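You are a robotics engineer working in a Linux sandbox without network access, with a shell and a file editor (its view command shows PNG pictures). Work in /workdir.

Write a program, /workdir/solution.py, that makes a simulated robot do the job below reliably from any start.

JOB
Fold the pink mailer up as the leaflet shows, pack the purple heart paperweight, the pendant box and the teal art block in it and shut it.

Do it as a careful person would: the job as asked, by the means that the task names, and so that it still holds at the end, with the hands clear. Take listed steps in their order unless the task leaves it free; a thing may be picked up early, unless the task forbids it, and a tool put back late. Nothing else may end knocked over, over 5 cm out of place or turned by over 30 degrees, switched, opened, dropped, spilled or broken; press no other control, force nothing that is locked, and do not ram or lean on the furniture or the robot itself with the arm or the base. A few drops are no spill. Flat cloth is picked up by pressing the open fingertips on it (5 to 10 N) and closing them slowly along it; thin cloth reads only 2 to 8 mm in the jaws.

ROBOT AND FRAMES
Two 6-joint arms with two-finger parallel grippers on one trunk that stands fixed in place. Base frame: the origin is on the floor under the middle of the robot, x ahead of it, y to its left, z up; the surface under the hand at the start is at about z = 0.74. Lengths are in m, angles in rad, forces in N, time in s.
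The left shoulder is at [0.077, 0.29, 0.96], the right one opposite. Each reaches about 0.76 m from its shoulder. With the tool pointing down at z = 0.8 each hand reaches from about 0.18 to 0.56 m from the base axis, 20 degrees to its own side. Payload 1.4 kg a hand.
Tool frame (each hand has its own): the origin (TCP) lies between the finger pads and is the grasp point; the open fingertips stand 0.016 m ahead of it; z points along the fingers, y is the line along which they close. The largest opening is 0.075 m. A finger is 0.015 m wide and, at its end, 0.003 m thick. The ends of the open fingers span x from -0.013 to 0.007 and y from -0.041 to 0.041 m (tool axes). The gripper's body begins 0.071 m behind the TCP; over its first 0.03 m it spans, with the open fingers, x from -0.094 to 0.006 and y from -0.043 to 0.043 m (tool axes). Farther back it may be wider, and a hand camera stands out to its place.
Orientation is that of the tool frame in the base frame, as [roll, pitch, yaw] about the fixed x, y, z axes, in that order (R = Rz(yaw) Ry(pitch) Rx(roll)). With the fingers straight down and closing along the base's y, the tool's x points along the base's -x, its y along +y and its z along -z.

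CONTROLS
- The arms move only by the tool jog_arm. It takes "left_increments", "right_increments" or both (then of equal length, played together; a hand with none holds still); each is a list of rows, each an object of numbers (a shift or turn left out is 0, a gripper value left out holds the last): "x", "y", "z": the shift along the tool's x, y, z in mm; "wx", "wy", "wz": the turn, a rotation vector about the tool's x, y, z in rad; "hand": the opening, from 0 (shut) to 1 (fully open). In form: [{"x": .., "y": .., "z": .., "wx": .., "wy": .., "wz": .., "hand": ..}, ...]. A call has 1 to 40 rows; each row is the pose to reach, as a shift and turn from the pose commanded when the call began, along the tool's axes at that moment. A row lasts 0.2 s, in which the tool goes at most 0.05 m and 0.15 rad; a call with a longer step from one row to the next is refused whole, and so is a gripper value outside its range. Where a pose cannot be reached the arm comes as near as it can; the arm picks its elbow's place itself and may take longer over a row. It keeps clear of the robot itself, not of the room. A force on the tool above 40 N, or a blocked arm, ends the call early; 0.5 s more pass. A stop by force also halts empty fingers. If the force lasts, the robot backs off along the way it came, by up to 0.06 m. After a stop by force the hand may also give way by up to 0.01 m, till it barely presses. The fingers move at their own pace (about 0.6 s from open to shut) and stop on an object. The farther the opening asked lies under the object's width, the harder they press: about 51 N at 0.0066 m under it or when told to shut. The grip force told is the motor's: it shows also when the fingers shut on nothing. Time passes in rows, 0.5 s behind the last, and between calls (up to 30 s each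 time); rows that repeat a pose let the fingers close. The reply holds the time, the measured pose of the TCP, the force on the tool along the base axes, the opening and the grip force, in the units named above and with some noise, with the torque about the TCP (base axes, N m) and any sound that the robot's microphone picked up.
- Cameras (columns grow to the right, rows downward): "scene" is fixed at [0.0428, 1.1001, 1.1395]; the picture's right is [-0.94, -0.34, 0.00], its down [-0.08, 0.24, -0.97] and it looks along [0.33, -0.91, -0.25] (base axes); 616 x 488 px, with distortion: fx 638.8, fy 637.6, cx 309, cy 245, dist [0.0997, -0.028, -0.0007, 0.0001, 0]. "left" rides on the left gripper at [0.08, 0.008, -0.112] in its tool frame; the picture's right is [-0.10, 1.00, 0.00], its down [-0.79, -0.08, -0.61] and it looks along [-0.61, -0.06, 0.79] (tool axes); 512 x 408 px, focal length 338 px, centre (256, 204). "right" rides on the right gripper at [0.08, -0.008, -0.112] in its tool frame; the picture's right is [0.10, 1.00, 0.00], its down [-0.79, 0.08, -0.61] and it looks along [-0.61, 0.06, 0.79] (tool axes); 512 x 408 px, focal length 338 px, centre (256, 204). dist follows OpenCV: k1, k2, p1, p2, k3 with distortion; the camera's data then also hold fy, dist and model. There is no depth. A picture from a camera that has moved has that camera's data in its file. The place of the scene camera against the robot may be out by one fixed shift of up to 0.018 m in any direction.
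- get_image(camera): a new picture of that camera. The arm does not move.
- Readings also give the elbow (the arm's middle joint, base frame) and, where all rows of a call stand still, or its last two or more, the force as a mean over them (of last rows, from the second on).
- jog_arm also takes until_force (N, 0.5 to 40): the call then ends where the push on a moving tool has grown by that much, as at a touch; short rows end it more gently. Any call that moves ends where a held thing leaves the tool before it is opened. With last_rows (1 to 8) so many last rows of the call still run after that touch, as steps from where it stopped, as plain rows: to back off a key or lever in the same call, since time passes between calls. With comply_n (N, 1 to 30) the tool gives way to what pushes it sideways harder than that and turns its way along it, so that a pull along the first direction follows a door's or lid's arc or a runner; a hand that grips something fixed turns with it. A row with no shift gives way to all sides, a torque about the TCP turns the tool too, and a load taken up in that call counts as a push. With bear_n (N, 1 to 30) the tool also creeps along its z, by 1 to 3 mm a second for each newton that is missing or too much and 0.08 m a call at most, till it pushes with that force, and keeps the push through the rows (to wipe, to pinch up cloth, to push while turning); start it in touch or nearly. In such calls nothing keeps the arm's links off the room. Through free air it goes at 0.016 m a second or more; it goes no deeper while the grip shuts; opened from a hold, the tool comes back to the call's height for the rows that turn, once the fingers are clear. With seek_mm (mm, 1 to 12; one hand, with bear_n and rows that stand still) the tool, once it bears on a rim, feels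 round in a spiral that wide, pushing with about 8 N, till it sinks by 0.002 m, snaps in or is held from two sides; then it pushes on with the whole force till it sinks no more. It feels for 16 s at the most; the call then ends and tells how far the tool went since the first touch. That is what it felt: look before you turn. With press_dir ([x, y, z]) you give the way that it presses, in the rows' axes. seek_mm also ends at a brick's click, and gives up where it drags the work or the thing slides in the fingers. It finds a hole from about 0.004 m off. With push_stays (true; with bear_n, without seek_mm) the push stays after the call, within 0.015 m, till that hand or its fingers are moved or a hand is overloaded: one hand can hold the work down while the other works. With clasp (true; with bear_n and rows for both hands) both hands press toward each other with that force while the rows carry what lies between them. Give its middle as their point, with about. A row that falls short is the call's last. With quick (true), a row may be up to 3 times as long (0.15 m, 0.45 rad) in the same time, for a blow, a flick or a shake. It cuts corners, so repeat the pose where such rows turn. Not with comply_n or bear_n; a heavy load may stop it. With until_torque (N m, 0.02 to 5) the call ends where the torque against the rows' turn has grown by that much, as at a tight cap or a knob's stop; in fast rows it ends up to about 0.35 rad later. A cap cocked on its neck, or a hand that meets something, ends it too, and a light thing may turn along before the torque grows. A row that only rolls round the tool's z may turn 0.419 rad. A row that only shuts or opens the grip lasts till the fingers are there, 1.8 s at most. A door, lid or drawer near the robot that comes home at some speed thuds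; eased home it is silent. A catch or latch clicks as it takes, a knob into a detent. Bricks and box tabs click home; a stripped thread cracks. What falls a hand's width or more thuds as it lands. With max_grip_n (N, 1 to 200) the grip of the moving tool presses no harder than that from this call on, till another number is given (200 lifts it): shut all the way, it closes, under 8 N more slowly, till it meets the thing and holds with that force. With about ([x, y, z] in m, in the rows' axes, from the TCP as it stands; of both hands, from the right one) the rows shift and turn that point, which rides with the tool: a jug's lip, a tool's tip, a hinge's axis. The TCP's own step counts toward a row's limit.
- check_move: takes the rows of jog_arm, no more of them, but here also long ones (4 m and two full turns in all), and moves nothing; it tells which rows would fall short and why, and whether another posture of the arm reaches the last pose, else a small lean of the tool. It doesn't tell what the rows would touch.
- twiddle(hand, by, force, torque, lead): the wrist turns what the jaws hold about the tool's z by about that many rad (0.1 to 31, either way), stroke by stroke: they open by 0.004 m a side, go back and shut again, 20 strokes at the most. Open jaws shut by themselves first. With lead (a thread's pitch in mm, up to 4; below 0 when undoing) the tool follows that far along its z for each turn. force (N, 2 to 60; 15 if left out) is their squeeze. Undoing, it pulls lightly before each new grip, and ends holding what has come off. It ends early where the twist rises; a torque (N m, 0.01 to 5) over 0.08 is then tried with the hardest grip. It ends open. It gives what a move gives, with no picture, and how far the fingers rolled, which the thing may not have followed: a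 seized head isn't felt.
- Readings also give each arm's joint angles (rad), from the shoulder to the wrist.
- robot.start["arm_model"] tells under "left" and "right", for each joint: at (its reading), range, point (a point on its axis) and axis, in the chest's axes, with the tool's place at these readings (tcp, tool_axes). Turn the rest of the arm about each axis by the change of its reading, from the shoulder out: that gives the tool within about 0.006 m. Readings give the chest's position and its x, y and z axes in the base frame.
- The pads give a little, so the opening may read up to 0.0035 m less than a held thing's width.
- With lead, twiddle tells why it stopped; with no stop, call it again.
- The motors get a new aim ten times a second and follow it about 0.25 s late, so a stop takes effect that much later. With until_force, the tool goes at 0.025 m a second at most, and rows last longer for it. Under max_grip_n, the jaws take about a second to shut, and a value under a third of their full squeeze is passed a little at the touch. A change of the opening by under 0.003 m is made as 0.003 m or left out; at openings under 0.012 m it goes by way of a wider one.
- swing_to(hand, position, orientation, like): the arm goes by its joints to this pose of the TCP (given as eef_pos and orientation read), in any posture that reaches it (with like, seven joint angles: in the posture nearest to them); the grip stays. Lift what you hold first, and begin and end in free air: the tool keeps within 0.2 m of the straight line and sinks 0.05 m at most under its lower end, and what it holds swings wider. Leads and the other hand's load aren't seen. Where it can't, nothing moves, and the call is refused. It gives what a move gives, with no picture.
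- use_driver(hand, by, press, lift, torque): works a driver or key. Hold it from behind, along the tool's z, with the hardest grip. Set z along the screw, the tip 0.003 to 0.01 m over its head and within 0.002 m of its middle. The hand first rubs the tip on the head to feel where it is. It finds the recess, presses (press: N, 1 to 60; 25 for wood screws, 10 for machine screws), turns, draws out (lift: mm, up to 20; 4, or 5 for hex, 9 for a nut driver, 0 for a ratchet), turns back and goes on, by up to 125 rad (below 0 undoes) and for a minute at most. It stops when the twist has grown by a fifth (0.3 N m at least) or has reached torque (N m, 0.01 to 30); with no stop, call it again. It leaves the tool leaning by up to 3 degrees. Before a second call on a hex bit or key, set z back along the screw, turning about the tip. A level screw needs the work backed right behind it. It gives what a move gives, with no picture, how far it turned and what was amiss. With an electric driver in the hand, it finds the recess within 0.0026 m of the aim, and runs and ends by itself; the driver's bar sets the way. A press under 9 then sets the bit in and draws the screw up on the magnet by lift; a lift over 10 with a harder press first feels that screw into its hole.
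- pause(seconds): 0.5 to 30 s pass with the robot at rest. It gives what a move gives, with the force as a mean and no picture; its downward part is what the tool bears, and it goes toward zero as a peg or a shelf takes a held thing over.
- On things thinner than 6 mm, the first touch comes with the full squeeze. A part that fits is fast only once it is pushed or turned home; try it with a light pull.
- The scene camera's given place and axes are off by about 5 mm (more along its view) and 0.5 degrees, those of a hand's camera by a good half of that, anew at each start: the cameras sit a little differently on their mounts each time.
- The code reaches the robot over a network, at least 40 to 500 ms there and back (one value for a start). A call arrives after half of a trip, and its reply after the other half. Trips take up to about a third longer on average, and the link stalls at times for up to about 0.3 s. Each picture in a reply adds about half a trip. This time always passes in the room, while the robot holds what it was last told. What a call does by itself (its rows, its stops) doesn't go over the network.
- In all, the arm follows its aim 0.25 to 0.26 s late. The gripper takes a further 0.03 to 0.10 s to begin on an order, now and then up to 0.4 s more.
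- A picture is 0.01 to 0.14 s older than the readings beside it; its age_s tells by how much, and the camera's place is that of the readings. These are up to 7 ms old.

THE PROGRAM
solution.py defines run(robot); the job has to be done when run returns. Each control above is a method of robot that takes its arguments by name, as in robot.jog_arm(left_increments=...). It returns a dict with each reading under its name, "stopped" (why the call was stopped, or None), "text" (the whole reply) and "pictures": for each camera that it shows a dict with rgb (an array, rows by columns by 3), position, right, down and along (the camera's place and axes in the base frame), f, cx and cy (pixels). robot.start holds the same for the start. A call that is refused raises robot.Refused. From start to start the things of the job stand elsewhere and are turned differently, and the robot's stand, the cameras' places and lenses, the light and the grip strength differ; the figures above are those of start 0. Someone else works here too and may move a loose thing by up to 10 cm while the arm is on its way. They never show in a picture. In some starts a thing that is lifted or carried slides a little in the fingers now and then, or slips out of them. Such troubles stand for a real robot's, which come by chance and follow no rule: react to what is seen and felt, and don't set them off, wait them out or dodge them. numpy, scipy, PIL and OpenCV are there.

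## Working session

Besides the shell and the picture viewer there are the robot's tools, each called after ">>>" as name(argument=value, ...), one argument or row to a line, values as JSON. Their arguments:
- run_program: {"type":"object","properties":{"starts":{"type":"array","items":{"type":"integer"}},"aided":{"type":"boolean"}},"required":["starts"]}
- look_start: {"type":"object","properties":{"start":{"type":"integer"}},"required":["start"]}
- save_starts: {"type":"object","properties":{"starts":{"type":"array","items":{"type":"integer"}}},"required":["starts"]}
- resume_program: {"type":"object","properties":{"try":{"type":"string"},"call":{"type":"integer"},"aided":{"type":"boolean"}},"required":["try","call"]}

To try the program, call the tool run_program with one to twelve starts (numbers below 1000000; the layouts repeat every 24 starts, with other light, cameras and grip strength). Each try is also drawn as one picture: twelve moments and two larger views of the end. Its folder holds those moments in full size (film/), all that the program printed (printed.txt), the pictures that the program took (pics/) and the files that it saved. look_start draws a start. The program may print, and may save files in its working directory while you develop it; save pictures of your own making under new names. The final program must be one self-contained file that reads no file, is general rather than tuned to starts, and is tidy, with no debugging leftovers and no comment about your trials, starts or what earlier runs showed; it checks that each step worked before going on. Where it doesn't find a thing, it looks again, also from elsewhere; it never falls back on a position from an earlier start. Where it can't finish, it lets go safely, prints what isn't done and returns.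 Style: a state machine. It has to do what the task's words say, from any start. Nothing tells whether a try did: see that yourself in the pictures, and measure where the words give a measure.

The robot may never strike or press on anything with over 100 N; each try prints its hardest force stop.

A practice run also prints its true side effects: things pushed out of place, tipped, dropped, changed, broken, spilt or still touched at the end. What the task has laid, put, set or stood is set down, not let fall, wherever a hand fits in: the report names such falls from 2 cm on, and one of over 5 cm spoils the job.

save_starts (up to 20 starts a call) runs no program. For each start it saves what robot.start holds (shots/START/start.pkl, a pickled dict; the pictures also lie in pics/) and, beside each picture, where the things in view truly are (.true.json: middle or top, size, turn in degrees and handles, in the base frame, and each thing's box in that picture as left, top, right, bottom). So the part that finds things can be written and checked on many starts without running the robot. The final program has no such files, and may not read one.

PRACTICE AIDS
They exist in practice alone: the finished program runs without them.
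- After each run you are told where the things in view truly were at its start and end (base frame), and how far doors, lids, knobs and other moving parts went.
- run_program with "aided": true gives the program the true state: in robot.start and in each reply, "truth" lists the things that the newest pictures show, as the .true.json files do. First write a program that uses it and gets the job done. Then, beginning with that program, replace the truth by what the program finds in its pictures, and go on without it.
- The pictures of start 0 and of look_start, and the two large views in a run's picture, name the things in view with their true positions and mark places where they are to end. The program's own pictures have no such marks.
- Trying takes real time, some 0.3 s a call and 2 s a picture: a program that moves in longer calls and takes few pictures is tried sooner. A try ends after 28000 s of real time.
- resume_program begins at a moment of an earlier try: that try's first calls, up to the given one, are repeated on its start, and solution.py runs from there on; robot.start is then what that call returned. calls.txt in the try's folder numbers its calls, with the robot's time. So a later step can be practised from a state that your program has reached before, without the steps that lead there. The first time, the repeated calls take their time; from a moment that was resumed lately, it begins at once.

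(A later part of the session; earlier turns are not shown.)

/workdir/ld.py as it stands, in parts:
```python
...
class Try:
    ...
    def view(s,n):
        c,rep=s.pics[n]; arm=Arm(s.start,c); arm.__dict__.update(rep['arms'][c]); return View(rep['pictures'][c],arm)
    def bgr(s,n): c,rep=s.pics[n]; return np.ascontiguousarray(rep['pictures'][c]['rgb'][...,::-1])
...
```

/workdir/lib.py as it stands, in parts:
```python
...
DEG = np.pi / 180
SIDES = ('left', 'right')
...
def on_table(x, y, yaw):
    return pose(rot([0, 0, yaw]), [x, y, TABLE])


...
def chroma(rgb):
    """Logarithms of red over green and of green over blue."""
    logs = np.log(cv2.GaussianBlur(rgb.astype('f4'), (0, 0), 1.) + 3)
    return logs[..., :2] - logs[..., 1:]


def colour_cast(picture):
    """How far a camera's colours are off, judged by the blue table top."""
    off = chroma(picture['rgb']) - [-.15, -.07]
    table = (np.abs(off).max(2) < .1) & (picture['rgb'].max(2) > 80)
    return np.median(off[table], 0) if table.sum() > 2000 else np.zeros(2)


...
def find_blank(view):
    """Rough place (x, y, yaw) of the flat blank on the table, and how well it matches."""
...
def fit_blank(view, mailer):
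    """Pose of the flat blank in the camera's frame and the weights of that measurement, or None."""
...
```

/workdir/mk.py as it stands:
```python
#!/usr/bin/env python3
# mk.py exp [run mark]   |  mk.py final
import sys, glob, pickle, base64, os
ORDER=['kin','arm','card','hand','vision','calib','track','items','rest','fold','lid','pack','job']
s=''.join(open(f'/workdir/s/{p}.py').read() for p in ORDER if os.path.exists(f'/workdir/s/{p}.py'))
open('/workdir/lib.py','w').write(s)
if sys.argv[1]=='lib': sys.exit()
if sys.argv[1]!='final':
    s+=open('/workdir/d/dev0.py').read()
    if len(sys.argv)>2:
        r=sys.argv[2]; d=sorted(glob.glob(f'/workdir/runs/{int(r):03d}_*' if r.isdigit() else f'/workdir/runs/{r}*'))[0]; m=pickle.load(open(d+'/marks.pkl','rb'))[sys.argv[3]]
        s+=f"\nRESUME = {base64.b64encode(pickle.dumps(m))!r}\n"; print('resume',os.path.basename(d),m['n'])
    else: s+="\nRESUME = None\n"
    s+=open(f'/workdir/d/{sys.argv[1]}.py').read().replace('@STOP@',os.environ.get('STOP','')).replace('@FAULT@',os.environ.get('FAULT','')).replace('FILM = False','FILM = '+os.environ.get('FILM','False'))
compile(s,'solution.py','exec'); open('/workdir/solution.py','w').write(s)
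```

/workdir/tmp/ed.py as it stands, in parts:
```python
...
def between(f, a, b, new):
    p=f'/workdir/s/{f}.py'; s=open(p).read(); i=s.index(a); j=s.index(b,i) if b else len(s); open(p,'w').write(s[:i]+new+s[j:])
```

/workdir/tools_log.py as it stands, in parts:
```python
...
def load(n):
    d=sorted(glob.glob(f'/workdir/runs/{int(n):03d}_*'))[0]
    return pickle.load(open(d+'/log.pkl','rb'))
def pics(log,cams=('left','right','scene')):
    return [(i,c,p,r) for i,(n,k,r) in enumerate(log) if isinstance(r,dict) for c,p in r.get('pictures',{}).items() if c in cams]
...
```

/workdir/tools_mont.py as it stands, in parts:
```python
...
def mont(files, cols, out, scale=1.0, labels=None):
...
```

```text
truly, at the start (base frame, m): pink mailer middle [0.469, -0.086, 0.741], turned -69.0 degrees; purple heart paperweight middle [0.431, 0.244, 0.748], turned 78.0 degrees; pink mailer inside top [0.473, -0.084, 0.743], turned -69.0 degrees; pendant box middle [0.684, 0.118, 0.748], turned 44.0 degrees; teal art block middle [0.35, -0.341, 0.748], turned -161.0 degrees; pink mailer right front ear middle [0.434, -0.215, 0.741], turned to -0.0 degrees (shut 90.0, open 0.0); pink mailer front wall middle [0.394, -0.115, 0.741], turned to 0.0 degrees (shut 90.0, open 0.0); pink mailer right outer wall middle [0.511, -0.195, 0.741], turned to -0.0 degrees (shut 90.0, open 0.0); pink mailer right wall top middle [0.523, -0.226, 0.741], turned to -0.0 degrees (shut 90.0, open 0.0); pink mailer left front ear middle [0.356, -0.014, 0.741], turned to -0.0 degrees (shut 90.0, open 0.0); pink mailer right inner wall middle [0.534, -0.255, 0.741], turned to -0.0 degrees (shut 90.0, open 0.0); pink mailer left inner wall middle [0.403, 0.083, 0.741], turned to -0.0 degrees (shut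 90.0, open 0.0); pink mailer left wall top middle [0.415, 0.054, 0.741], turned to -0.0 degrees (shut 90.0, open 0.0); pink mailer left outer wall middle [0.426, 0.024, 0.741], turned to -0.0 degrees (shut 90.0, open 0.0); pink mailer right back ear middle [0.581, -0.157, 0.741], turned to 0.0 degrees (shut 90.0, open 0.0); pink mailer back wall middle [0.544, -0.057, 0.741], turned to -0.0 degrees (shut 90.0, open 0.0)
truly, at the end (base frame, m): pink mailer left wall top middle [0.445, 0.079, 0.799], turned to 94.4 degrees (shut 90.0, open 0.0); pink mailer right wall top middle [0.454, -0.091, 0.799], turned to 94.8 degrees (shut 90.0, open 0.0); pink mailer left outer wall middle [0.445, 0.082, 0.771], turned to 89.5 degrees (shut 90.0, open 0.0); pink mailer left lid wing middle [0.447, 0.068, 0.776], turned to 97.5 degrees (shut 90.0, open 0.0); pink mailer left inner wall middle [0.445, 0.075, 0.771], turned to 84.8 degrees (shut 90.0, open 0.0); pink mailer right outer wall middle [0.455, -0.095, 0.771], turned to 89.5 degrees (shut 90.0, open 0.0); pink mailer right lid wing middle [0.455, -0.08, 0.776], turned to 98.5 degrees (shut 90.0, open 0.0); pink mailer right inner wall middle [0.454, -0.088, 0.771], turned to 84.4 degrees (shut 90.0, open 0.0); pink mailer lid middle [0.45, -0.006, 0.797], turned to 91.5 degrees (shut 90.0, open 0.0); pink mailer front wall middle [0.398, -0.009, 0.77], turned to 89.2 degrees (shut 90.0, open 0.0); pink mailer tuck flap middle [0.401, -0.009, 0.769], turned to 88.1 degrees (shut 90.0, open 0.0); pink mailer back wall middle [0.501, -0.003, 0.771], turned to 91.2 degrees (shut 90.0, open 0.0); gold paste cup middle [0.41, 0.44, 0.768], turned -40.0 degrees; small riser cup middle [0.493, 0.44, 0.76], turned -20.0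 degrees; red paste cup middle [0.576, 0.44, 0.768], turned -90.0 degrees; mailer leaflet middle [0.636, -0.477, 0.873], turned -121.0 degrees
truly, parts that move: pink mailer right front ear turns from 90 (shut) to 0 (open) degrees: -0 at the start, -24.3 to 158.2 on the way, 89.4 at the end; pink mailer front wall turns from 90 (shut) to 0 (open) degrees: 0 at the start, 0 to 145.1 on the way, 89.2 at the end; pink mailer right outer wall turns from 90 (shut) to 0 (open) degrees: -0 at the start, -0.1 to 90.4 on the way, 89.5 at the end; pink mailer right wall top turns from 90 (shut) to 0 (open) degrees: -0 at the start, -0 to 95.1 on the way, 94.8 at the end; pink mailer left front ear turns from 90 (shut) to 0 (open) degrees: -0 at the start, -24.3 to 158.3 on the way, 89.4 at the end; pink mailer right inner wall turns from 90 (shut) to 0 (open) degrees: -0 at the start, -0 to 111.1 on the way, 84.4 at the end; pink mailer left inner wall turns from 90 (shut) to 0 (open) degrees: -0 at the start, -0 to 111.1 on the way, 84.8 at the end; pink mailer left wall top turns from 90 (shut) to 0 (open) degrees: -0 at the start, -0 to 95.2 on the way, 94.4 at the end
The mailer is folded, packed and shut.

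start 417: the program ran to its end; ended at 1046 s after 522 calls; force stops 0; side effects: none; picture: runs/094_start417/film.png
truly, at the start (base frame, m): pink mailer middle [0.484, -0.047, 0.741], turned -79.0 degrees; purple heart paperweight middle [0.38, 0.247, 0.748], turned 147.0 degrees; pink mailer inside top [0.488, -0.046, 0.743], turned -79.0 degrees; pendant box middle [0.613, 0.202, 0.748], turned 170.0 degrees; teal art block middle [0.349, -0.255, 0.748], turned 148.0 degrees; gold paste cup middle [0.36, 0.49, 0.768], turned -40.0 degrees; small riser cup middle [0.36, 0.575, 0.76], turned -90.0 degrees; silver paste cup middle [0.443, 0.575, 0.768], turned 10.0 degrees; small riser cup middle [0.443, 0.49, 0.76], turned -20.0 degrees; red paste cup middle [0.526, 0.49, 0.768], turned -90.0 degrees; small riser cup middle [0.526, 0.575, 0.76], turned 50.0 degrees; pink mailer right front ear middle [0.427, -0.167, 0.741], turned to -0.0 degrees (shut 90.0, open 0.0); pink mailer front wall middle [0.405, -0.062, 0.741], turned to 0.0 degrees (shut 90.0, open 0.0); pink mailer left front ear middle [0.386, 0.044, 0.741], turned to -0.0 degrees (shut 90.0, open 0.0); pink mailer right outer wall middle [0.506, -0.162, 0.741], turned to -0.0 degrees (shut 90.0, open 0.0); pink mailer right wall top middle [0.512, -0.194, 0.741], turned to -0.0 degrees (shut 90.0, open 0.0)
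truly, at the end (base frame, m): pink mailer left wall top middle [0.419, 0.082, 0.799], turned to 94.2 degrees (shut 90.0, open 0.0); pink mailer right wall top middle [0.423, -0.088, 0.799], turned to 94.8 degrees (shut 90.0, open 0.0); pink mailer left outer wall middle [0.419, 0.085, 0.771], turned to 89.5 degrees (shut 90.0, open 0.0); pink mailer left lid wing middle [0.421, 0.071, 0.776], turned to 97.3 degrees (shut 90.0, open 0.0); pink mailer left inner wall middle [0.419, 0.078, 0.771], turned to 85.1 degrees (shut 90.0, open 0.0); pink mailer right outer wall middle [0.423, -0.092, 0.771], turned to 89.5 degrees (shut 90.0, open 0.0); pink mailer right lid wing middle [0.424, -0.077, 0.776], turned to 98.6 degrees (shut 90.0, open 0.0); pink mailer right inner wall middle [0.423, -0.085, 0.771], turned to 84.4 degrees (shut 90.0, open 0.0); pink mailer lid middle [0.422, -0.003, 0.797], turned to 91.5 degrees (shut 90.0, open 0.0); pink mailer front wall middle [0.369, -0.004, 0.77], turned to 89.3 degrees (shut 90.0, open 0.0); pink mailer tuck flap middle [0.372, -0.004, 0.769], turned to 88.1 degrees (shut 90.0, open 0.0); pink mailer back wall middle [0.472, -0.002, 0.771], turned to 91.2 degrees (shut 90.0, open 0.0); gold paste cup middle [0.36, 0.49, 0.768], turned -40.0 degrees; small riser cup middle [0.443, 0.49, 0.76], turned -20.0 degrees; red paste cup middle [0.526, 0.49, 0.768], turned -90.0 degrees
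truly, parts that move: pink mailer right front ear turns from 90 (shut) to 0 (open) degrees: -0 at the start, -23.4 to 157.6 on the way, 89.4 at the end; pink mailer front wall turns from 90 (shut) to 0 (open) degrees: 0 at the start, 0 to 144.8 on the way, 89.3 at the end; pink mailer left front ear turns from 90 (shut) to 0 (open) degrees: -0 at the start, -23.4 to 158.3 on the way, 89.4 at the end; pink mailer right outer wall turns from 90 (shut) to 0 (open) degrees: -0 at the start, -0 to 90.4 on the way, 89.5 at the end; pink mailer right wall top turns from 90 (shut) to 0 (open) degrees: -0 at the start, -0 to 95.2 on the way, 94.8 at the end; pink mailer right inner wall turns from 90 (shut) to 0 (open) degrees: -0 at the start, -0 to 110.6 on the way, 84.4 at the end; pink mailer left inner wall turns from 90 (shut) to 0 (open) degrees: -0 at the start, -0 to 110.9 on the way, 85.1 at the end; pink mailer left wall top turns from 90 (shut) to 0 (open) degrees: -0 at the start, -0 to 95.1 on the way, 94.2 at the end
STOP 111 set_aside.carry._dsd.set_down stopped in row 4 (right hand): the force on the tool changed by as much as was asked; the 
The mailer is folded, packed and shut.

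start 418: the program ran to its end; ended at 969 s after 501 calls; force stops 0; side effects: none; picture: runs/094_start418/film.png
truly, at the start (base frame, m): pink mailer middle [0.396, 0.032, 0.741], turned -100.0 degrees; purple heart paperweight middle [0.354, 0.285, 0.748], turned -174.0 degrees; pink mailer inside top [0.4, 0.031, 0.743], turned -100.0 degrees; pendant box middle [0.57, 0.257, 0.748], turned 92.0 degrees; teal art block middle [0.346, -0.35, 0.748], turned -103.0 degrees; pink mailer left front ear middle [0.337, 0.151, 0.741], turned to -0.0 degrees (shut 90.0, open 0.0); pink mailer left inner wall middle [0.427, 0.211, 0.741], turned to -0.0 degrees (shut 90.0, open 0.0); pink mailer left wall top middle [0.422, 0.18, 0.741], turned to -0.0 degrees (shut 90.0, open 0.0); pink mailer left outer wall middle [0.416, 0.148, 0.741], turned to -0.0 degrees (shut 90.0, open 0.0); pink mailer right front ear middle [0.3, -0.06, 0.741], turned to -0.0 degrees (shut 90.0, open 0.0); pink mailer front wall middle [0.317, 0.046, 0.741], turned to 0.0 degrees (shut 90.0, open 0.0); pink mailer right outer wall middle [0.376, -0.084, 0.741], turned to -0.0 degrees (shut 90.0, open 0.0); pink mailer right wall top middle [0.371, -0.116, 0.741], turned to -0.0 degrees (shut 90.0, open 0.0); pink mailer right inner wall middle [0.365, -0.147, 0.741], turned to -0.0 degrees (shut 90.0, open 0.0); pink mailer left back ear middle [0.493, 0.124, 0.741], turned to 0.0 degrees (shut 90.0, open 0.0); pink mailer right back ear middle [0.456, -0.087, 0.741], turned to 0.0 degrees (shut 90.0, open 0.0)
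truly, at the end (base frame, m): pink mailer left wall top middle [0.417, 0.088, 0.799], turned to 94.1 degrees (shut 90.0, open 0.0); pink mailer right wall top middle [0.416, -0.083, 0.799], turned to 94.1 degrees (shut 90.0, open 0.0); pink mailer left outer wall middle [0.417, 0.091, 0.771], turned to 89.5 degrees (shut 90.0, open 0.0); pink mailer left lid wing middle [0.418, 0.077, 0.776], turned to 96.7 degrees (shut 90.0, open 0.0); pink mailer left inner wall middle [0.417, 0.084, 0.771], turned to 85.2 degrees (shut 90.0, open 0.0); pink mailer right outer wall middle [0.416, -0.086, 0.771], turned to 89.5 degrees (shut 90.0, open 0.0); pink mailer right lid wing middle [0.418, -0.072, 0.776], turned to 96.6 degrees (shut 90.0, open 0.0); pink mailer right inner wall middle [0.416, -0.079, 0.771], turned to 85.2 degrees (shut 90.0, open 0.0); pink mailer lid middle [0.417, 0.003, 0.797], turned to 91.4 degrees (shut 90.0, open 0.0); pink mailer front wall middle [0.365, 0.003, 0.77], turned to 89.2 degrees (shut 90.0, open 0.0); pink mailer tuck flap middle [0.368, 0.003, 0.769], turned to 88.1 degrees (shut 90.0, open 0.0); pink mailer back wall middle [0.468, 0.002, 0.771], turned to 91.2 degrees (shut 90.0, open 0.0); gold paste cup middle [0.41, 0.49, 0.768], turned -40.0 degrees; small riser cup middle [0.493, 0.49, 0.76], turned -20.0 degrees
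truly, parts that move: pink mailer left front ear turns from 90 (shut) to 0 (open) degrees: -0 at the start, -22.2 to 156.9 on the way, 89.4 at the end; pink mailer left inner wall turns from 90 (shut) to 0 (open) degrees: -0 at the start, -0 to 110.3 on the way, 85.2 at the end; pink mailer left wall top turns from 90 (shut) to 0 (open) degrees: -0 at the start, -0 to 95.2 on the way, 94.1 at the end; pink mailer left outer wall turns from 90 (shut) to 0 (open) degrees: -0 at the start, -0.1 to 90 on the way, 89.5 at the end; pink mailer right front ear turns from 90 (shut) to 0 (open) degrees: -0 at the start, -22.2 to 158.7 on the way, 89.4 at the end; pink mailer front wall turns from 90 (shut) to 0 (open) degrees: 0 at the start, 0 to 144.3 on the way, 89.2 at the end; pink mailer right outer wall turns from 90 (shut) to 0 (open) degrees: -0 at the start, -0 to 90.4 on the way, 89.5 at the end; pink mailer right wall top turns from 90 (shut) to 0 (open) degrees: -0 at the start, -0 to 95.1 on the way, 94.1 at the end
The mailer is folded, packed and shut.

start 419: the program ran to its end; ended at 1178 s after 547 calls; force stops 0; side effects: none; picture: runs/094_start419/film.png
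truly, at the start (base frame, m): pink mailer middle [0.415, 0.026, 0.741], turned -115.0 degrees; purple heart paperweight middle [0.614, 0.151, 0.748], turned 90.0 degrees; pink mailer inside top [0.418, 0.024, 0.743], turned -115.0 degrees; pendant box middle [0.395, 0.258, 0.748], turned -3.0 degrees; teal art block middle [0.414, -0.31, 0.748], turned -152.0 degrees; pink mailer right inner wall middle [0.338, -0.139, 0.741], turned to -0.0 degrees (shut 90.0, open 0.0); pink mailer right wall top middle [0.351, -0.11, 0.741], turned to -0.0 degrees (shut 90.0, open 0.0); pink mailer left front ear middle [0.388, 0.157, 0.741], turned to -0.0 degrees (shut 90.0, open 0.0); pink mailer right outer wall middle [0.365, -0.081, 0.741], turned to -0.0 degrees (shut 90.0, open 0.0); pink mailer right front ear middle [0.298, -0.038, 0.741], turned to -0.0 degrees (shut 90.0, open 0.0); pink mailer right back ear middle [0.441, -0.105, 0.741], turned to 0.0 degrees (shut 90.0, open 0.0); pink mailer front wall middle [0.342, 0.06, 0.741], turned to 0.0 degrees (shut 90.0, open 0.0); pink mailer left outer wall middle [0.464, 0.132, 0.741], turned to -0.0 degrees (shut 90.0, open 0.0); pink mailer left wall top middle [0.478, 0.162, 0.741], turned to -0.0 degrees (shut 90.0, open 0.0); pink mailer left inner wall middle [0.491, 0.19, 0.741], turned to -0.0 degrees (shut 90.0, open 0.0); pink mailer back wall middle [0.488, -0.008, 0.741], turned to -0.0 degrees (shut 90.0, open 0.0)
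truly, at the end (base frame, m): pink mailer left wall top middle [0.42, 0.083, 0.799], turned to 93.9 degrees (shut 90.0, open 0.0); pink mailer right wall top middle [0.428, -0.087, 0.799], turned to 94.8 degrees (shut 90.0, open 0.0); pink mailer left outer wall middle [0.42, 0.086, 0.771], turned to 89.5 degrees (shut 90.0, open 0.0); pink mailer left lid wing middle [0.422, 0.072, 0.776], turned to 96.4 degrees (shut 90.0, open 0.0); pink mailer left inner wall middle [0.42, 0.079, 0.771], turned to 85.3 degrees (shut 90.0, open 0.0); pink mailer right outer wall middle [0.428, -0.091, 0.771], turned to 89.5 degrees (shut 90.0, open 0.0); pink mailer right lid wing middle [0.429, -0.077, 0.776], turned to 96.7 degrees (shut 90.0, open 0.0); pink mailer right inner wall middle [0.428, -0.083, 0.771], turned to 84.4 degrees (shut 90.0, open 0.0); pink mailer lid middle [0.424, -0.002, 0.797], turned to 91.4 degrees (shut 90.0, open 0.0); pink mailer front wall middle [0.372, -0.005, 0.77], turned to 89.2 degrees (shut 90.0, open 0.0); pink mailer tuck flap middle [0.375, -0.004, 0.769], turned to 88.1 degrees (shut 90.0, open 0.0); pink mailer back wall middle [0.475, 0.0, 0.771], turned to 91.2 degrees (shut 90.0, open 0.0); mailer leaflet middle [0.647, -0.448, 0.873], turned -116.0 degrees
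truly, parts that move: pink mailer right inner wall turns from 90 (shut) to 0 (open) degrees: -0 at the start, -0 to 110.7 on the way, 84.4 at the end; pink mailer right wall top turns from 90 (shut) to 0 (open) degrees: -0 at the start, -0 to 95.2 on the way, 94.8 at the end; pink mailer left front ear turns from 90 (shut) to 0 (open) degrees: -0 at the start, -20.1 to 159 on the way, 89.4 at the end; pink mailer right outer wall turns from 90 (shut) to 0 (open) degrees: -0 at the start, -0 to 90.3 on the way, 89.5 at the end; pink mailer right front ear turns from 90 (shut) to 0 (open) degrees: -0 at the start, -20.1 to 158.3 on the way, 89.4 at the end; pink mailer right back ear turns from 90 (shut) to 0 (open) degrees: 0 at the start, -0.2 to 149.4 on the way, 89.4 at the end; pink mailer front wall turns from 90 (shut) to 0 (open) degrees: 0 at the start, 0 to 143.6 on the way, 89.2 at the end; pink mailer left outer wall turns from 90 (shut) to 0 (open) degrees: -0 at the start, -0.1 to 90.2 on the way, 89.5 at the end
The mailer is folded, packed and shut.
```

```bash
cd /workdir && cat runs/094_start413/trace.txt | cut -c1-200 | head -60; cat s/vision.py
```

```text
MARK find_mailer1 0
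   1     1 calibrate.park.swing.swing purp=(250, 289, 748, 17.0, 0) pend=(528, 160, 748, -102.0, 0) teal=(398, -298, 748, -91.0, 0) |  M=280,30,-96,t0
   2     3 calibrate.park.swing.swing | 
   3     4 calibrate.tour.swing.swing | 
   4     0 calibrate.tour.sight.look | 
   5     6 calibrate.tour.swing.swing | 
   6     0 calibrate.tour.sight.look | 
   7     7 calibrate.tour.swing.swing | 
   8     0 calibrate.tour.sight.look | 
   9     9 calibrate.tour.swing.swing | 
  10     0 calibrate.tour.sight.look | 
  11    11 calibrate.tour.swing.swing | 
  12     0 calibrate.tour.sight.look | 
  13    12 calibrate.tour.swing.swing | 
  14     0 calibrate.tour.sight.look | 
  15    14 calibrate.tour.swing.swing | 
  16     0 calibrate.tour.sight.look | 
  17    16 calibrate.tour.swing.swing | 
  18     0 calibrate.tour.sight.look | 
  19    18 calibrate.tour.swing.swing | 
  20     0 calibrate.tour.sight.look | 
      # survey 0 [] [array([0., 0., 0., 0., 0., 0., 0., 0., 0., 0., 0., 0., 0., 0., 0., 0., 0., 0.]), array([0., 0., 0., 0., 0., 0., 0., 0., 0., 0., 0., 0., 0., 0., 0., 0., 0., 0.])]
  21    20 withdraw.free |  |r [ 353 -155  223] d[0 0 0] g75.0/0 F0
  22    21 withdraw.free |  |l [ -28 -113  117] d[0 0 0] g75.0/0 F1
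  23    22 withdraw.free |  |l [ -42 -131  182] d[ 0  0 -2] g75.0/0 F2
  24    23 withdraw.rise |  |r [ 353 -155  223] d[0 0 0] g75.0/0 F0
  25    24 withdraw.rise |  |l [ -42 -131  219] d[ 1  0 -2] g75.0/0 F1
  26    26 withdraw.park.swing.swing | 
      # BELIEF [412.  -8. -90.]  tip=0 [None, None, None] cpu 3
MARK find_mailer2 26
  27    27 calibrate.tour.swing.swing | 
  28     0 calibrate.tour.sight.look | 
  29    29 calibrate.tour.swing.swing | 
  30     0 calibrate.tour.sight.look | 
  31    30 calibrate.tour.swing.swing | 
  32     0 calibrate.tour.sight.look | 
  33    32 calibrate.tour.swing.swing | 
  34     0 calibrate.tour.sight.look | 
  35    34 calibrate.tour.swing.swing | 
  36     0 calibrate.tour.sight.look | 
  37    36 calibrate.tour.swing.swing | 
  38     0 calibrate.tour.sight.look | 
  39    37 calibrate.tour.swing.swing | 
  40     0 calibrate.tour.sight.look | 
  41    40 calibrate.tour.swing.swing | 
  42     0 calibrate.tour.sight.look | 
  43    42 calibrate.tour.swing.swing | 
  44     0 calibrate.tour.sight.look | 
      # survey 0 [] [array([0., 0., 0., 0., 0., 0., 0., 0., 0., 0., 0., 0., 0., 0., 0., 0., 0., 0.]), array([0., 0., 0., 0., 0., 0., 0., 0., 0., 0., 0., 0., 0., 0., 0., 0., 0., 0.])]
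  45    43 withdraw.free |  |l [ -28 -113  117] d[ 0  0 -1] g75.0/0 F2
  46    45 withdraw.free |  |l [ -42 -130  181] d[ 0  0 -3] g75.0/0 F1
  47    46 withdraw.free |  |r [ 353 -155  223] d[0 0 0] g75.0/0 F1
  48    47 withdraw.rise |  |r [ 353 -155  223] d[0 0 0] g75.0/0 F0
  49    48 withdraw.rise |  |l [ -41 -129  220] d[ 1  2 -3] g75.0/0 F1
  50    49 withdraw.park.swing.swing | 
      # BELIEF [412.  -8. -90.]  tip=0 [None, None, None] cpu 4
MARK find_mailer3 50
  51    51 calibrate.tour.swing.swing | 
  52     0 calibrate.tour.sight.look | 
  53    52 calibrate.tour.swing.swing | 


# ---- Seeing the flat blank -----------------------------------------------------------------------

FINGER = np.array([(5, 0, 16), (5, 3, 16), (6, 0, -60), (6, 24, -58), (-15, 0, 0), (-95, 0, -52), (-95, 20, -60)]) / 1000
PALM = np.array([(x, y, z) for x in (-94, 8) for y in (-75, 75) for z in (-60, -85)]) / 1000
CELL = .005
GRID = np.stack(np.meshgrid(np.arange(-.1, 1., CELL), np.arange(-.65, .65, CELL), [TABLE]), -1)[:, :, 0]


def chroma(rgb):
    """Logarithms of red over green and of green over blue."""
    logs = np.log(cv2.GaussianBlur(rgb.astype('f4'), (0, 0), 1.) + 3)
    return logs[..., :2] - logs[..., 1:]


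def colour_cast(picture):
    """How far a camera's colours are off, judged by the blue table top."""
    off = chroma(picture['rgb']) - [-.15, -.07]
    table = (np.abs(off).max(2) < .1) & (picture['rgb'].max(2) > 80)
    return np.median(off[table], 0) if table.sum() > 2000 else np.zeros(2)


class View:
    """A picture of a hand camera, with the joint readings at which it was taken."""

    def __init__(self, picture, arm):
        self.arm, self.gap = arm, arm.gap
        self.f, self.centre = picture['f'], np.array([picture['cx'], picture['cy']])
        axes = Rot.from_matrix(np.array([picture['right'], picture['down'], picture['along']]).T).as_matrix()
        self.q = arm.chain.ik(pose(axes, picture['position']) @ inv(MOUNT[arm.side]), arm.q)[0]
        self.sag = arm.sag(self.q)
        self.rgb = cv2.GaussianBlur(picture['rgb'].astype('f4'), (0, 0), .7)
        self.red, self.yellow = np.moveaxis(chroma(picture['rgb']) - arm.cast, 2, 0)
        self.bright = self.rgb.max(2)
        self.pink = (self.red > .17) & (self.red < 1.1) & (self.yellow > -.13) & (self.yellow < .1 + .2 * self.red) & (self.bright > 45)
        self.blue = (self.red < -.04) & (self.red > -.33) & (self.yellow < .05) & (self.yellow > -.25) & (self.bright > 45)
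        self.foreign = ~self.pink & (self.bright > 45) & ((self.red < .06) | (self.yellow > .25 + .2 * self.red))

    def free(self):
        """Where the camera sees past its own gripper."""
        mask = np.ones(self.bright.shape, 'u1')
        for part in [PALM] + [(FINGER + [0, self.gap / 2, 0]) * [1, sign, 1] for sign in (1, -1)]:
            cv2.fillConvexPoly(mask, cv2.convexHull(self.pixels(apply(inv(self.arm.mount()), part)).astype('i4')), 0)
        return cv2.erode(mask, np.ones((5, 5))) > 0

    def camera(self, error=None):
        return self.arm.tool(self.q, error, self.sag) @ self.arm.mount(error)

    def pixels(self, points):
        """Pixels of points in the camera's frame."""
        return points[..., :2] / np.maximum(points[..., 2:], 1e-3) * self.f + self.centre

    def from_above(self, image, height=0.):
        """An image of this view, laid out on the table's grid as it would lie at this height."""
        local = apply(inv(self.camera()), GRID + height * UP)
        return (sample(image.astype('f4'), self.pixels(local)) * (local[..., 2] > .05)).astype('f4')


def sample(image, pixels, outside=0.):
    return map_coordinates(image, [pixels[..., 1], pixels[..., 0]], order=1, cval=outside, output=float)


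def find_blank(view):
    """Rough place (x, y, yaw) of the flat blank on the table, and how well it matches."""
    half, evidence = 56, view.from_above(view.pink.astype('f4') - view.blue)
    best = (-np.inf, None)
    for yaw in np.arange(0, 360, 4) * DEG:
        shape = np.zeros((2 * half + 1,) * 2, 'u1')
        for panel in PANELS.values():
            corners = panel[3] @ rot([0, 0, yaw])[:2, :2].T / CELL + half
            cv2.fillPoly(shape, [np.round(corners).astype('i4')], 1)
        kernel = 2. * shape - cv2.dilate(shape, np.ones((11, 11)))
        score = cv2.filter2D(evidence, -1, kernel.astype('f4'), borderType=cv2.BORDER_CONSTANT) / shape.sum()
        if score.max() > best[0]:
            best = score.max(), np.r_[GRID.reshape(-1, 3)[score.argmax(), :2], yaw]
    return best[1], best[0]


def rim_edges(view, T, reach):
    """Where the picture turns from pink to table, across the rim of the blank at T in the camera's frame."""
    at = view.pixels(apply(T, RIM))
    along = view.pixels(apply(T, RIM + np.cross([0, 0, .001], RIM_NORMAL))) - at
    across = np.c_[along[:, 1], -along[:, 0]] / (np.linalg.norm(along, axis=1)[:, None] + 1e-9)
    across *= np.sign(((view.pixels(apply(T, RIM + .001 * RIM_NORMAL)) - at) * across).sum(1))[:, None]
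    steps = np.arange(-reach - 3, reach + 3.1, .5)
    probes = at[:, None] + steps[:, None] * across[:, None]
    redness = sample(view.rgb[..., 0] - view.rgb[..., 2], probes)
    framed = (sample(view.pink.astype('f4'), probes[:, :-12]) > .5) & (sample(view.blue.astype('f4'), probes[:, 12:]) > .5)
    drop = (redness[:, 4:-8] - redness[:, 8:-4]) * framed
    steps = steps[6:-6]
    k = np.clip(np.argmax(drop * np.exp(-.5 * (steps / reach) ** 2), 1), 1, len(steps) - 2)
    a, b, c = (drop[np.arange(len(k)), k + d] for d in (-1, 0, 1))
    good = (a > 0) & (c > 0) & (b >= a) & (b >= c) & (b > 8)
    offset = steps[k] + .25 * (a - c) / np.minimum(a - 2 * b + c, -1e-6)
    return RIM[good], (at + offset[:, None] * across)[good], across[good]


def nudge(x):
    return pose(rot(x[:3]), x[3:6])


def fit_blank(view, mailer):
    """Pose of the flat blank in the camera's frame and the weights of that measurement, or None."""
    T = inv(view.camera()) @ mailer
    for reach in (36, 28, 20, 12, 6, 3, 3):
        points, found, across = rim_edges(view, T, reach)
        if len(points) < 45:
            return None

        def gaps(x):
            return ((view.pixels(apply(nudge(x) @ T, points)) - found) * across).sum(1)

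        fit = least_squares(lambda x: np.r_[gaps(x), x[:3] * reach * 3, x[3:] * reach * 100], np.zeros(6),
                            loss='cauchy', f_scale=max(.5, reach / 6), max_nfev=12)
        T = nudge(fit.x) @ T
    rest = gaps(np.zeros(6))
    if np.median(np.abs(rest)) > .5:
        return None
    J = np.array([(gaps(d) - rest) / 1e-5 for d in np.eye(6) * 1e-5]).T
    spread = np.linalg.inv(J.T @ J / len(J) * 12 + np.eye(6)) * .3 ** 2 + np.diag([.001 ** 2] * 3 + [.0002 ** 2] * 3)
    return T, np.linalg.cholesky(np.linalg.inv(spread)).T


def apex(gap, sign):
    """The end of one finger as its camera sees it, in the tool's frame."""
    return np.array([.0045, sign * (gap / 2 + .0013), .016])


def find_apexes(views):
    """Pixels of both fingers' ends, from pictures taken at one opening."""
    view = views[0]
    image = np.percentile([v.bright for v in views], 70, axis=0).astype('f4')
    to_camera = inv(MOUNT[view.arm.side])
    found = []
    for sign in (1, -1):
        tip, root = view.pixels(apply(to_camera, apex(view.gap, sign) + [[0, 0, 0], [0, sign * .001, -.015]]))
        ahead = unit(tip - root)
        steps = np.arange(-26, 26, .25)
        grid = tip + np.stack(np.meshgrid(steps, steps), -1)
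        patch = sample(image, grid)
        dark = patch < (np.percentile(patch, 5) + np.percentile(patch, 65)) / 2
        _, labels, stats, _ = cv2.connectedComponentsWithStats(dark.astype('u1'))
        finger = grid[labels == 1 + stats[1:, cv2.CC_STAT_AREA].argmax()]
        lead = finger @ ahead
        end = finger[lead > lead.max() - 3].mean(0)
        found.append(end + ahead * (np.percentile(lead[lead > lead.max() - 3], 92) - end @ ahead))
    return np.array(found)
```

```bash
cd /workdir && cat > tmp/v1.py <<'EOF'
from ld import *
t=Try(94,413); ns=sorted(t.pics)[:12]
ims=[]
for n in ns:
    v=t.view(n); rough,score=find_blank(v); seen=fit_blank(v,on_table(*rough))
    print(n,t.pics[n][0],np.round(rough/[.001,.001,DEG]),round(score,2),bool(seen))
    ims.append(t.bgr(n))
mont(ims,4)
EOF
./py tmp/v1.py; cat tools_mont.py
```

```text
4 left [615. -20.  96.] 0.15 False
6 left [605.  -5.  96.] 0.17 False
8 left [460. -75. 276.] 0.14 False
10 left [ 820. -305.  136.] 0.1 False
12 left [595.  80. 112.] 0.14 False
14 left [540.  40. 216.] 0.13 False
16 left [535. -40. 304.] 0.12 False
18 left [440.  40.  52.] 0.11 False
20 left [560. -55.  56.] 0.19 False
28 left [615. -15.  96.] 0.16 False
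30 left [600.  -5. 100.] 0.18 False
32 left [460. -75. 276.] 0.13 False
import sys, cv2, numpy as np
def mont(files, cols, out, scale=1.0, labels=None):
    ims=[cv2.imread(f) if isinstance(f,str) else f for f in files]
    ims=[cv2.resize(i,None,fx=scale,fy=scale,interpolation=cv2.INTER_AREA if scale<1 else cv2.INTER_CUBIC) for i in ims]
    h=max(i.shape[0] for i in ims); w=max(i.shape[1] for i in ims)
    rows=(len(ims)+cols-1)//cols
    M=np.zeros((rows*h,cols*w,3),np.uint8)
    for k,i in enumerate(ims):
        M[k//cols*h:k//cols*h+i.shape[0],k%cols*w:k%cols*w+i.shape[1]]=i
        if labels: cv2.putText(M,str(labels[k]),(k%cols*w+4,k//cols*h+16),0,0.5,(0,255,255),1,cv2.LINE_AA)
    cv2.imwrite(out,M)Traceback (most recent call last):
  File "/workdir/tmp/v1.py", line 8, in <module>
    mont(ims,4)
    ~~~~^^^^^^^
TypeError: mont() missing 1 required positional argument: 'out'
```

```bash
cd /workdir && cat > tmp/v1.py <<'EOF'
from ld import *
t=Try(94,413); ns=sorted(t.pics)[:4]
ims=[]
st=t.start
for c in SIDES: 
    p=st['pictures'][c]; print(c,colour_cast(p)); ims.append(np.ascontiguousarray(p['rgb'][...,::-1]))
for n in ns[:3]:
    v=t.view(n); print(v.arm.cast)
    ims.append(t.bgr(n)); m=np.zeros_like(ims[-1]); m[v.pink]=(255,0,255); m[v.blue]=(255,100,0); ims.append(m)
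mont(ims,4,'tmp/m1.png',.7)
EOF
./py tmp/v1.py
```

```text
left [0. 0.]
right [0. 0.]
[0.08082047 0.07865221]
[0.08082047 0.07865221]
[0.08082047 0.07865221]
```

View /workdir/tmp/m1.png

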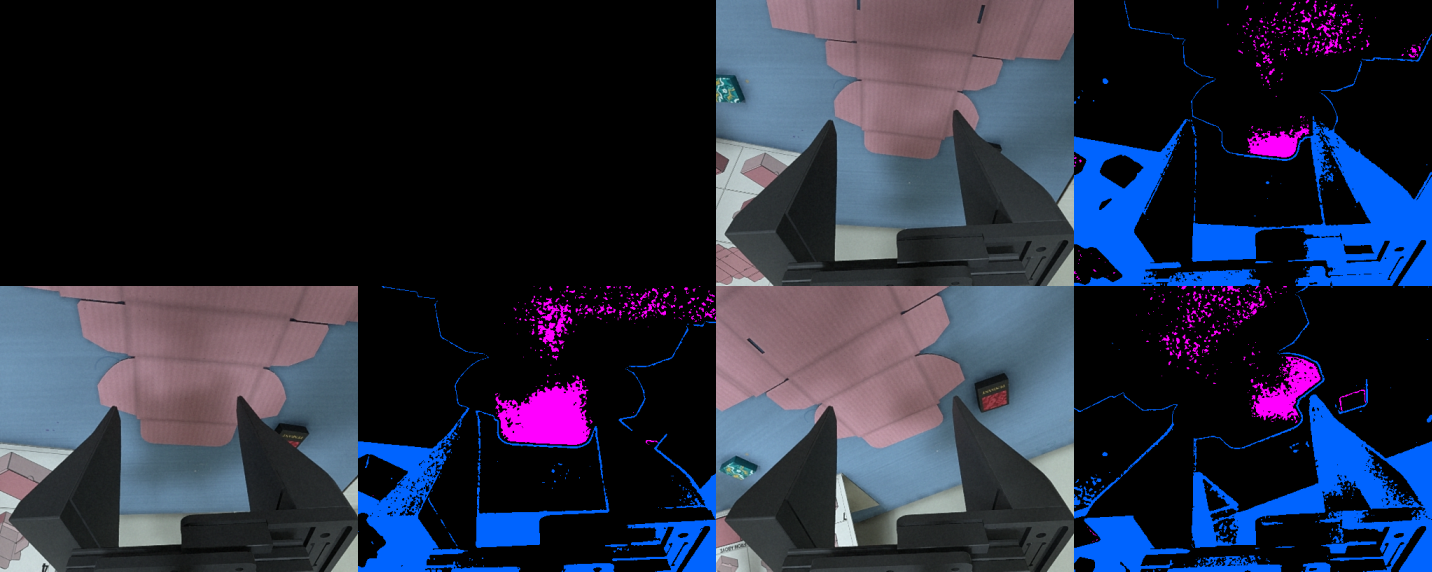

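```bash
cd /workdir && ls runs/094_start413 runs/094_start413/pics | head -20; cat > tmp/v2.py <<'EOF'
from ld import *
t=Try(94,413); ns=sorted(t.pics)[:4]
im=t.bgr(ns[0])[...,::-1]; c=chroma(im)
for name,(y,x) in dict(table=(150,100),table2=(280,260),table3=(150,450),pink=(100,260),pink2=(30,150),finger=(300,100),paper=(250,20),wall=(335,220)).items():
    print(name,im[y,x],np.round(c[y-4:y+5,x-4:x+5].mean((0,1)),3))
EOF
./py tmp/v2.py; ls shots | wc -l; ls runs | wc -l; du -sh runs
```

```text
runs/094_start413:
calls.txt
film
film.png
log.pkl
marks.pkl
pics
printed.txt
solution.py
trace.txt

runs/094_start413/pics:
000_left.json
000_left.png
000_right.json
000_right.png
000_scene.json
000_scene.png
004_left.json
004_left.png
table [105 139 166] [-0.269 -0.184]
table2 [ 77 101 117] [-0.275 -0.149]
table3 [ 79 106 127] [-0.272 -0.169]
pink [122  92 100] [ 0.264 -0.064]
pink2 [147 115 126] [ 0.234 -0.084]
finger [33 38 39] [-0.096 -0.035]
paper [150 161 160] [-0.066 -0.004]
wall [154 163 159] [-0.069  0.033]
44
170
12G	runs
```

>>> save_starts(
  starts=[413,437,461,485,509,533,557,581,605,629,653,677,701,725,749,773,797,821,845,869],
)

```text
shots/413: start.pkl, pics/000_scene.true.json, pics/000_right.true.json, pics/000_left.true.json
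shots/437: start.pkl, pics/000_scene.true.json, pics/000_right.true.json, pics/000_left.true.json
shots/461: start.pkl, pics/000_scene.true.json, pics/000_right.true.json, pics/000_left.true.json
shots/485: start.pkl, pics/000_scene.true.json, pics/000_right.true.json, pics/000_left.true.json
shots/509: start.pkl, pics/000_scene.true.json, pics/000_right.true.json, pics/000_left.true.json
shots/533: start.pkl, pics/000_scene.true.json, pics/000_right.true.json, pics/000_left.true.json
shots/557: start.pkl, pics/000_scene.true.json, pics/000_right.true.json, pics/000_left.true.json
shots/581: start.pkl, pics/000_scene.true.json, pics/000_right.true.json, pics/000_left.true.json
shots/605: start.pkl, pics/000_scene.true.json, pics/000_right.true.json, pics/000_left.true.json
shots/629: start.pkl, pics/000_scene.true.json, pics/000_right.true.json, pics/000_left.true.json
shots/653: start.pkl, pics/000_scene.true.json, pics/000_right.true.json, pics/000_left.true.json
shots/677: start.pkl, pics/000_scene.true.json, pics/000_right.true.json, pics/000_left.true.json
shots/701: start.pkl, pics/000_scene.true.json, pics/000_right.true.json, pics/000_left.true.json
shots/725: start.pkl, pics/000_scene.true.json, pics/000_right.true.json, pics/000_left.true.json
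shots/749: start.pkl, pics/000_scene.true.json, pics/000_right.true.json, pics/000_left.true.json
shots/773: start.pkl, pics/000_scene.true.json, pics/000_right.true.json, pics/000_left.true.json
shots/797: start.pkl, pics/000_scene.true.json, pics/000_right.true.json, pics/000_left.true.json
shots/821: start.pkl, pics/000_scene.true.json, pics/000_right.true.json, pics/000_left.true.json
shots/845: start.pkl, pics/000_scene.true.json, pics/000_right.true.json, pics/000_left.true.json
shots/869: start.pkl, pics/000_scene.true.json, pics/000_right.true.json, pics/000_left.true.json
```

```bash
cd /workdir && cat > tmp/v3.py <<'EOF'
from ld import *
import os,re
files={}
for f in glob.glob('/workdir/shots/*/pics/000_left.png'): files[int(f.split('/')[3])]=f
for f in glob.glob('/workdir/runs/*_start*/pics/000_left.png'):
    d=f.split('/')[3]; k=int(d.split('start')[1]); files.setdefault(k,f)
print(len(files))
def cast2(rgb):
    c=chroma(rgb)[rgb.max(2)>80]
    # the bluest large mode
    H,a,b=np.histogram2d(c[:,0],c[:,1],[np.arange(-.6,.2,.01),np.arange(-.5,.3,.01)])
    H=cv2.GaussianBlur(H.astype('f4'),(0,0),2.)
    pk=np.argwhere((H==cv2.dilate(H,np.ones((7,7))))&(H>15))
    return [(round(a[i]+.005,2),round(b[j]+.005,2),int(H[i,j])) for i,j in pk]
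rows=[]
for k,f in sorted(files.items()):
    for c in SIDES:
        rgb=cv2.imread(f.replace('left',c))[...,::-1]
        old=colour_cast(dict(rgb=rgb)); pk=cast2(rgb)
        ch=chroma(rgb); pink=(ch[...,0]>.15)&(rgb.max(2)>80)
        fing=np.median(ch[290:320,90:120].reshape(-1,2),0)
        rows.append((k,c,old,pk,np.median(ch[pink],0) if pink.sum()>2000 else np.full(2,np.nan),fing))
pickle.dump(rows,open('tmp/casts.pkl','wb'))
O=np.array([r[2] for r in rows]); print(O.mean(0),O.std(0),O.min(0),O.max(0))
for r in rows:
    if np.abs(r[2]).max()>.06 or not r[2].any(): print(r[0],r[1],np.round(r[2],2),[tuple(map(float,p)) for p in r[3]],np.round(r[4],2),np.round(r[5],2))
EOF
./py tmp/v3.py
```

```text
105
[-0.00065371 -0.00381112] [0.03509476 0.03249353] [-0.09311209 -0.08789032] [0.08082476 0.07866127]
9 left [0.03 0.06] [(-0.12, -0.0, 2350.0), (0.08, 0.19, 816.0)] [0.35 0.09] [0.09 0.25]
25 right [-0.08 -0.03] [(-0.22, -0.1, 2011.0), (-0.04, 0.05, 506.0), (0.19, -0.02, 19.0)] [0.26 0.  ] [-0.04  0.05]
30 right [0.02 0.07] [(-0.13, -0.0, 1738.0), (0.06, 0.17, 599.0)] [0.33 0.12] [0.06 0.18]
33 left [0.07 0.01] [(-0.08, -0.05, 1984.0), (0.1, 0.14, 149.0)] [0.41 0.05] [0.16 0.19]
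34 right [-0.06 -0.02] [(-0.21, -0.09, 1699.0), (-0.01, 0.09, 179.0), (0.13, 0.06, 15.0)] [0.28 0.01] [-0.01  0.08]
42 left [-0.06 -0.09] [(-0.2, -0.16, 1593.0), (0.01, 0.04, 263.0)] [ 0.31 -0.07] [-0.01 -0.02]
42 right [-0.07 -0.08] [(-0.21, -0.15, 1626.0), (-0.0, 0.07, 133.0), (0.16, 0.29, 19.0), (0.19, -0.09, 15.0)] [ 0.29 -0.06] [-0.02 -0.02]
129 left [0.07 0.02] [(-0.07, -0.04, 1070.0), (0.11, 0.16, 1951.0)] [0.4  0.07] [0.16 0.22]
220 left [0.07 0.07] [(-0.07, -0.0, 1438.0), (0.11, 0.19, 1899.0)] [0.43 0.25] [0.16 0.29]
304 left [-0.04 -0.06] [(-0.19, -0.13, 2407.0), (-0.01, 0.03, 473.0), (0.12, 0.03, 40.0), (0.13, 0.27, 16.0), (0.19, -0.05, 41.0)] [ 0.22 -0.05] [-0.02  0.08]
338 left [-0.09 -0.01] [(-0.24, -0.07, 1432.0), (-0.05, 0.12, 643.0), (-0.01, 0.25, 36.0), (0.19, 0.01, 24.0)] [0.25 0.03] [-0.08  0.12]
338 right [0.03 0.06] [(-0.11, -0.0, 1278.0), (0.08, 0.19, 308.0), (0.19, 0.15, 56.0)] [0.37 0.1 ] [0.07 0.16]
343 right [-0.08 -0.03] [(-0.22, -0.1, 1326.0), (-0.01, 0.11, 297.0), (0.13, 0.04, 17.0)] [ 0.28 -0.02] [-0.04  0.04]
350 right [-0.08 -0.02] [(-0.23, -0.09, 1944.0), (-0.04, 0.11, 173.0), (0.19, -0.01, 17.0)] [0.25 0.  ] [-0.04  0.08]
408 right [0.04 0.06] [(-0.11, -0.0, 1300.0), (0.08, 0.2, 237.0)] [0.37 0.09] [0.11 0.17]
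413 left [0.08 0.08] [(-0.26, -0.17, 1495.0), (-0.06, 0.04, 827.0), (0.08, -0.01, 15.0), (0.19, -0.08, 19.0)] [ 0.25 -0.07] [-0.1  0. ]
413 right [-0.08 -0.08] [(-0.23, -0.15, 1843.0), (-0.03, 0.03, 214.0)] [ 0.28 -0.05] [-0.06 -0.02]
414 left [-0.09 -0.06] [(-0.24, -0.12, 614.0), (-0.12, -0.01, 66.0), (-0.03, 0.08, 2692.0), (0.04, 0.22, 20.0)] [0.32 0.49] [-0.04  0.12]
414 right [-0.06 -0.03] [(-0.21, -0.09, 2169.0), (-0.01, 0.09, 128.0), (0.19, -0.02, 16.0)] [0.29 0.  ] [-0.    0.07]
581 left [0.03 0.06] [(-0.12, -0.0, 1405.0), (0.07, 0.19, 955.0)] [0.37 0.1 ] [0.07 0.2 ]
653 right [0.07 0.04] [(-0.08, -0.03, 1702.0), (0.12, 0.15, 353.0)] [0.41 0.07] [0.13 0.13]
677 left [0.06 0.02] [(-0.08, -0.04, 1361.0), (0.11, 0.17, 855.0)] [0.42 0.07] [0.13 0.13]
821 left [-0.09 -0.04] [(-0.25, -0.11, 1602.0), (-0.05, 0.12, 962.0)] [0.27 0.  ] [-0.08  0.13]
845 left [-0.02 -0.06] [(-0.17, -0.13, 1361.0), (0.03, 0.08, 817.0), (0.19, 0.04, 20.0)] [ 0.34 -0.03] [0.03 0.07]
```

```bash
cd /workdir && cat > tmp/t3.py <<'EOF'
from tmp.ed import *
between('vision','def colour_cast(picture):','class View:','''def colour_cast(picture):
    """How far a camera's colours are off, judged by the table top: the bluest large surface in view."""
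    off = (chroma(picture['rgb']) - [-.15, -.07])[picture['rgb'].max(2) > 80]
    off = off[np.abs(off).max(1) < .2]
    if len(off) < 4000:
        return np.zeros(2)
    cast = np.median(off[np.argsort(off.sum(1))[:4000]], 0)
    for _ in range(3):
        cast = np.median(off[np.abs(off - cast).max(1) < .1], 0)
    return cast


''')
EOF
cat tmp/ed.py; ./py tmp/t3.py; sed -n 14,34p s/vision.py; ./py mk.py lib; cat > tmp/v4.py <<'EOF'
from ld import *
rows=pickle.load(open('tmp/casts.pkl','rb'))
files={}
for f in glob.glob('/workdir/shots/*/pics/000_left.png'): files[int(f.split('/')[3])]=f
for f in glob.glob('/workdir/runs/*_start*/pics/000_left.png'):
    d=f.split('/')[3]; k=int(d.split('start')[1]); files.setdefault(k,f)
D=[];N=[]
for k,c,old,*_ in rows:
    rgb=cv2.imread(files[k].replace('left',c))[...,::-1]; new=colour_cast(dict(rgb=rgb)); D.append(new-old)
    off=chroma(rgb)-[-.15,-.07]; n=((np.abs(off-new).max(2)<.06)&(rgb.max(2)>80)).sum(); N.append(n)
    if np.abs(new-old).max()>.004: print(k,c,np.round(old,3),np.round(new,3),n)
print(np.sort(N)[:10])
EOF
./py tmp/v4.py
```

```text
def sub(f, a, b, n=1):
    p=f'/workdir/s/{f}.py' if '/' not in f else '/workdir/'+f; s=open(p).read(); assert s.count(a)>=1, (f,a); assert n==0 or s.count(a)==n, (f,a,s.count(a)); open(p,'w').write(s.replace(a,b))
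def between(f, a, b, new):
    p=f'/workdir/s/{f}.py'; s=open(p).read(); i=s.index(a); j=s.index(b,i) if b else len(s); open(p,'w').write(s[:i]+new+s[j:])
    return logs[..., :2] - logs[..., 1:]


def colour_cast(picture):
    """How far a camera's colours are off, judged by the table top: the bluest large surface in view."""
    off = (chroma(picture['rgb']) - [-.15, -.07])[picture['rgb'].max(2) > 80]
    off = off[np.abs(off).max(1) < .2]
    if len(off) < 4000:
        return np.zeros(2)
    cast = np.median(off[np.argsort(off.sum(1))[:4000]], 0)
    for _ in range(3):
        cast = np.median(off[np.abs(off - cast).max(1) < .1], 0)
    return cast


class View:
    """A picture of a hand camera, with the joint readings at which it was taken."""

    def __init__(self, picture, arm):
        self.arm, self.gap = arm, arm.gap
        self.f, self.centre = picture['f'], np.array([picture['cx'], picture['cy']])
42 left [-0.057 -0.088] [-0.055 -0.094] 54974
338 left [-0.093 -0.005] [-0.099 -0.003] 55599
338 right [0.032 0.061] [0.032 0.066] 53889
413 left [0.081 0.079] [-0.119 -0.101] 54536
821 left [-0.092 -0.041] [-0.111 -0.043] 58531
[12036 14541 15498 16796 18748 19313 22705 23584 24031 24065]
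```

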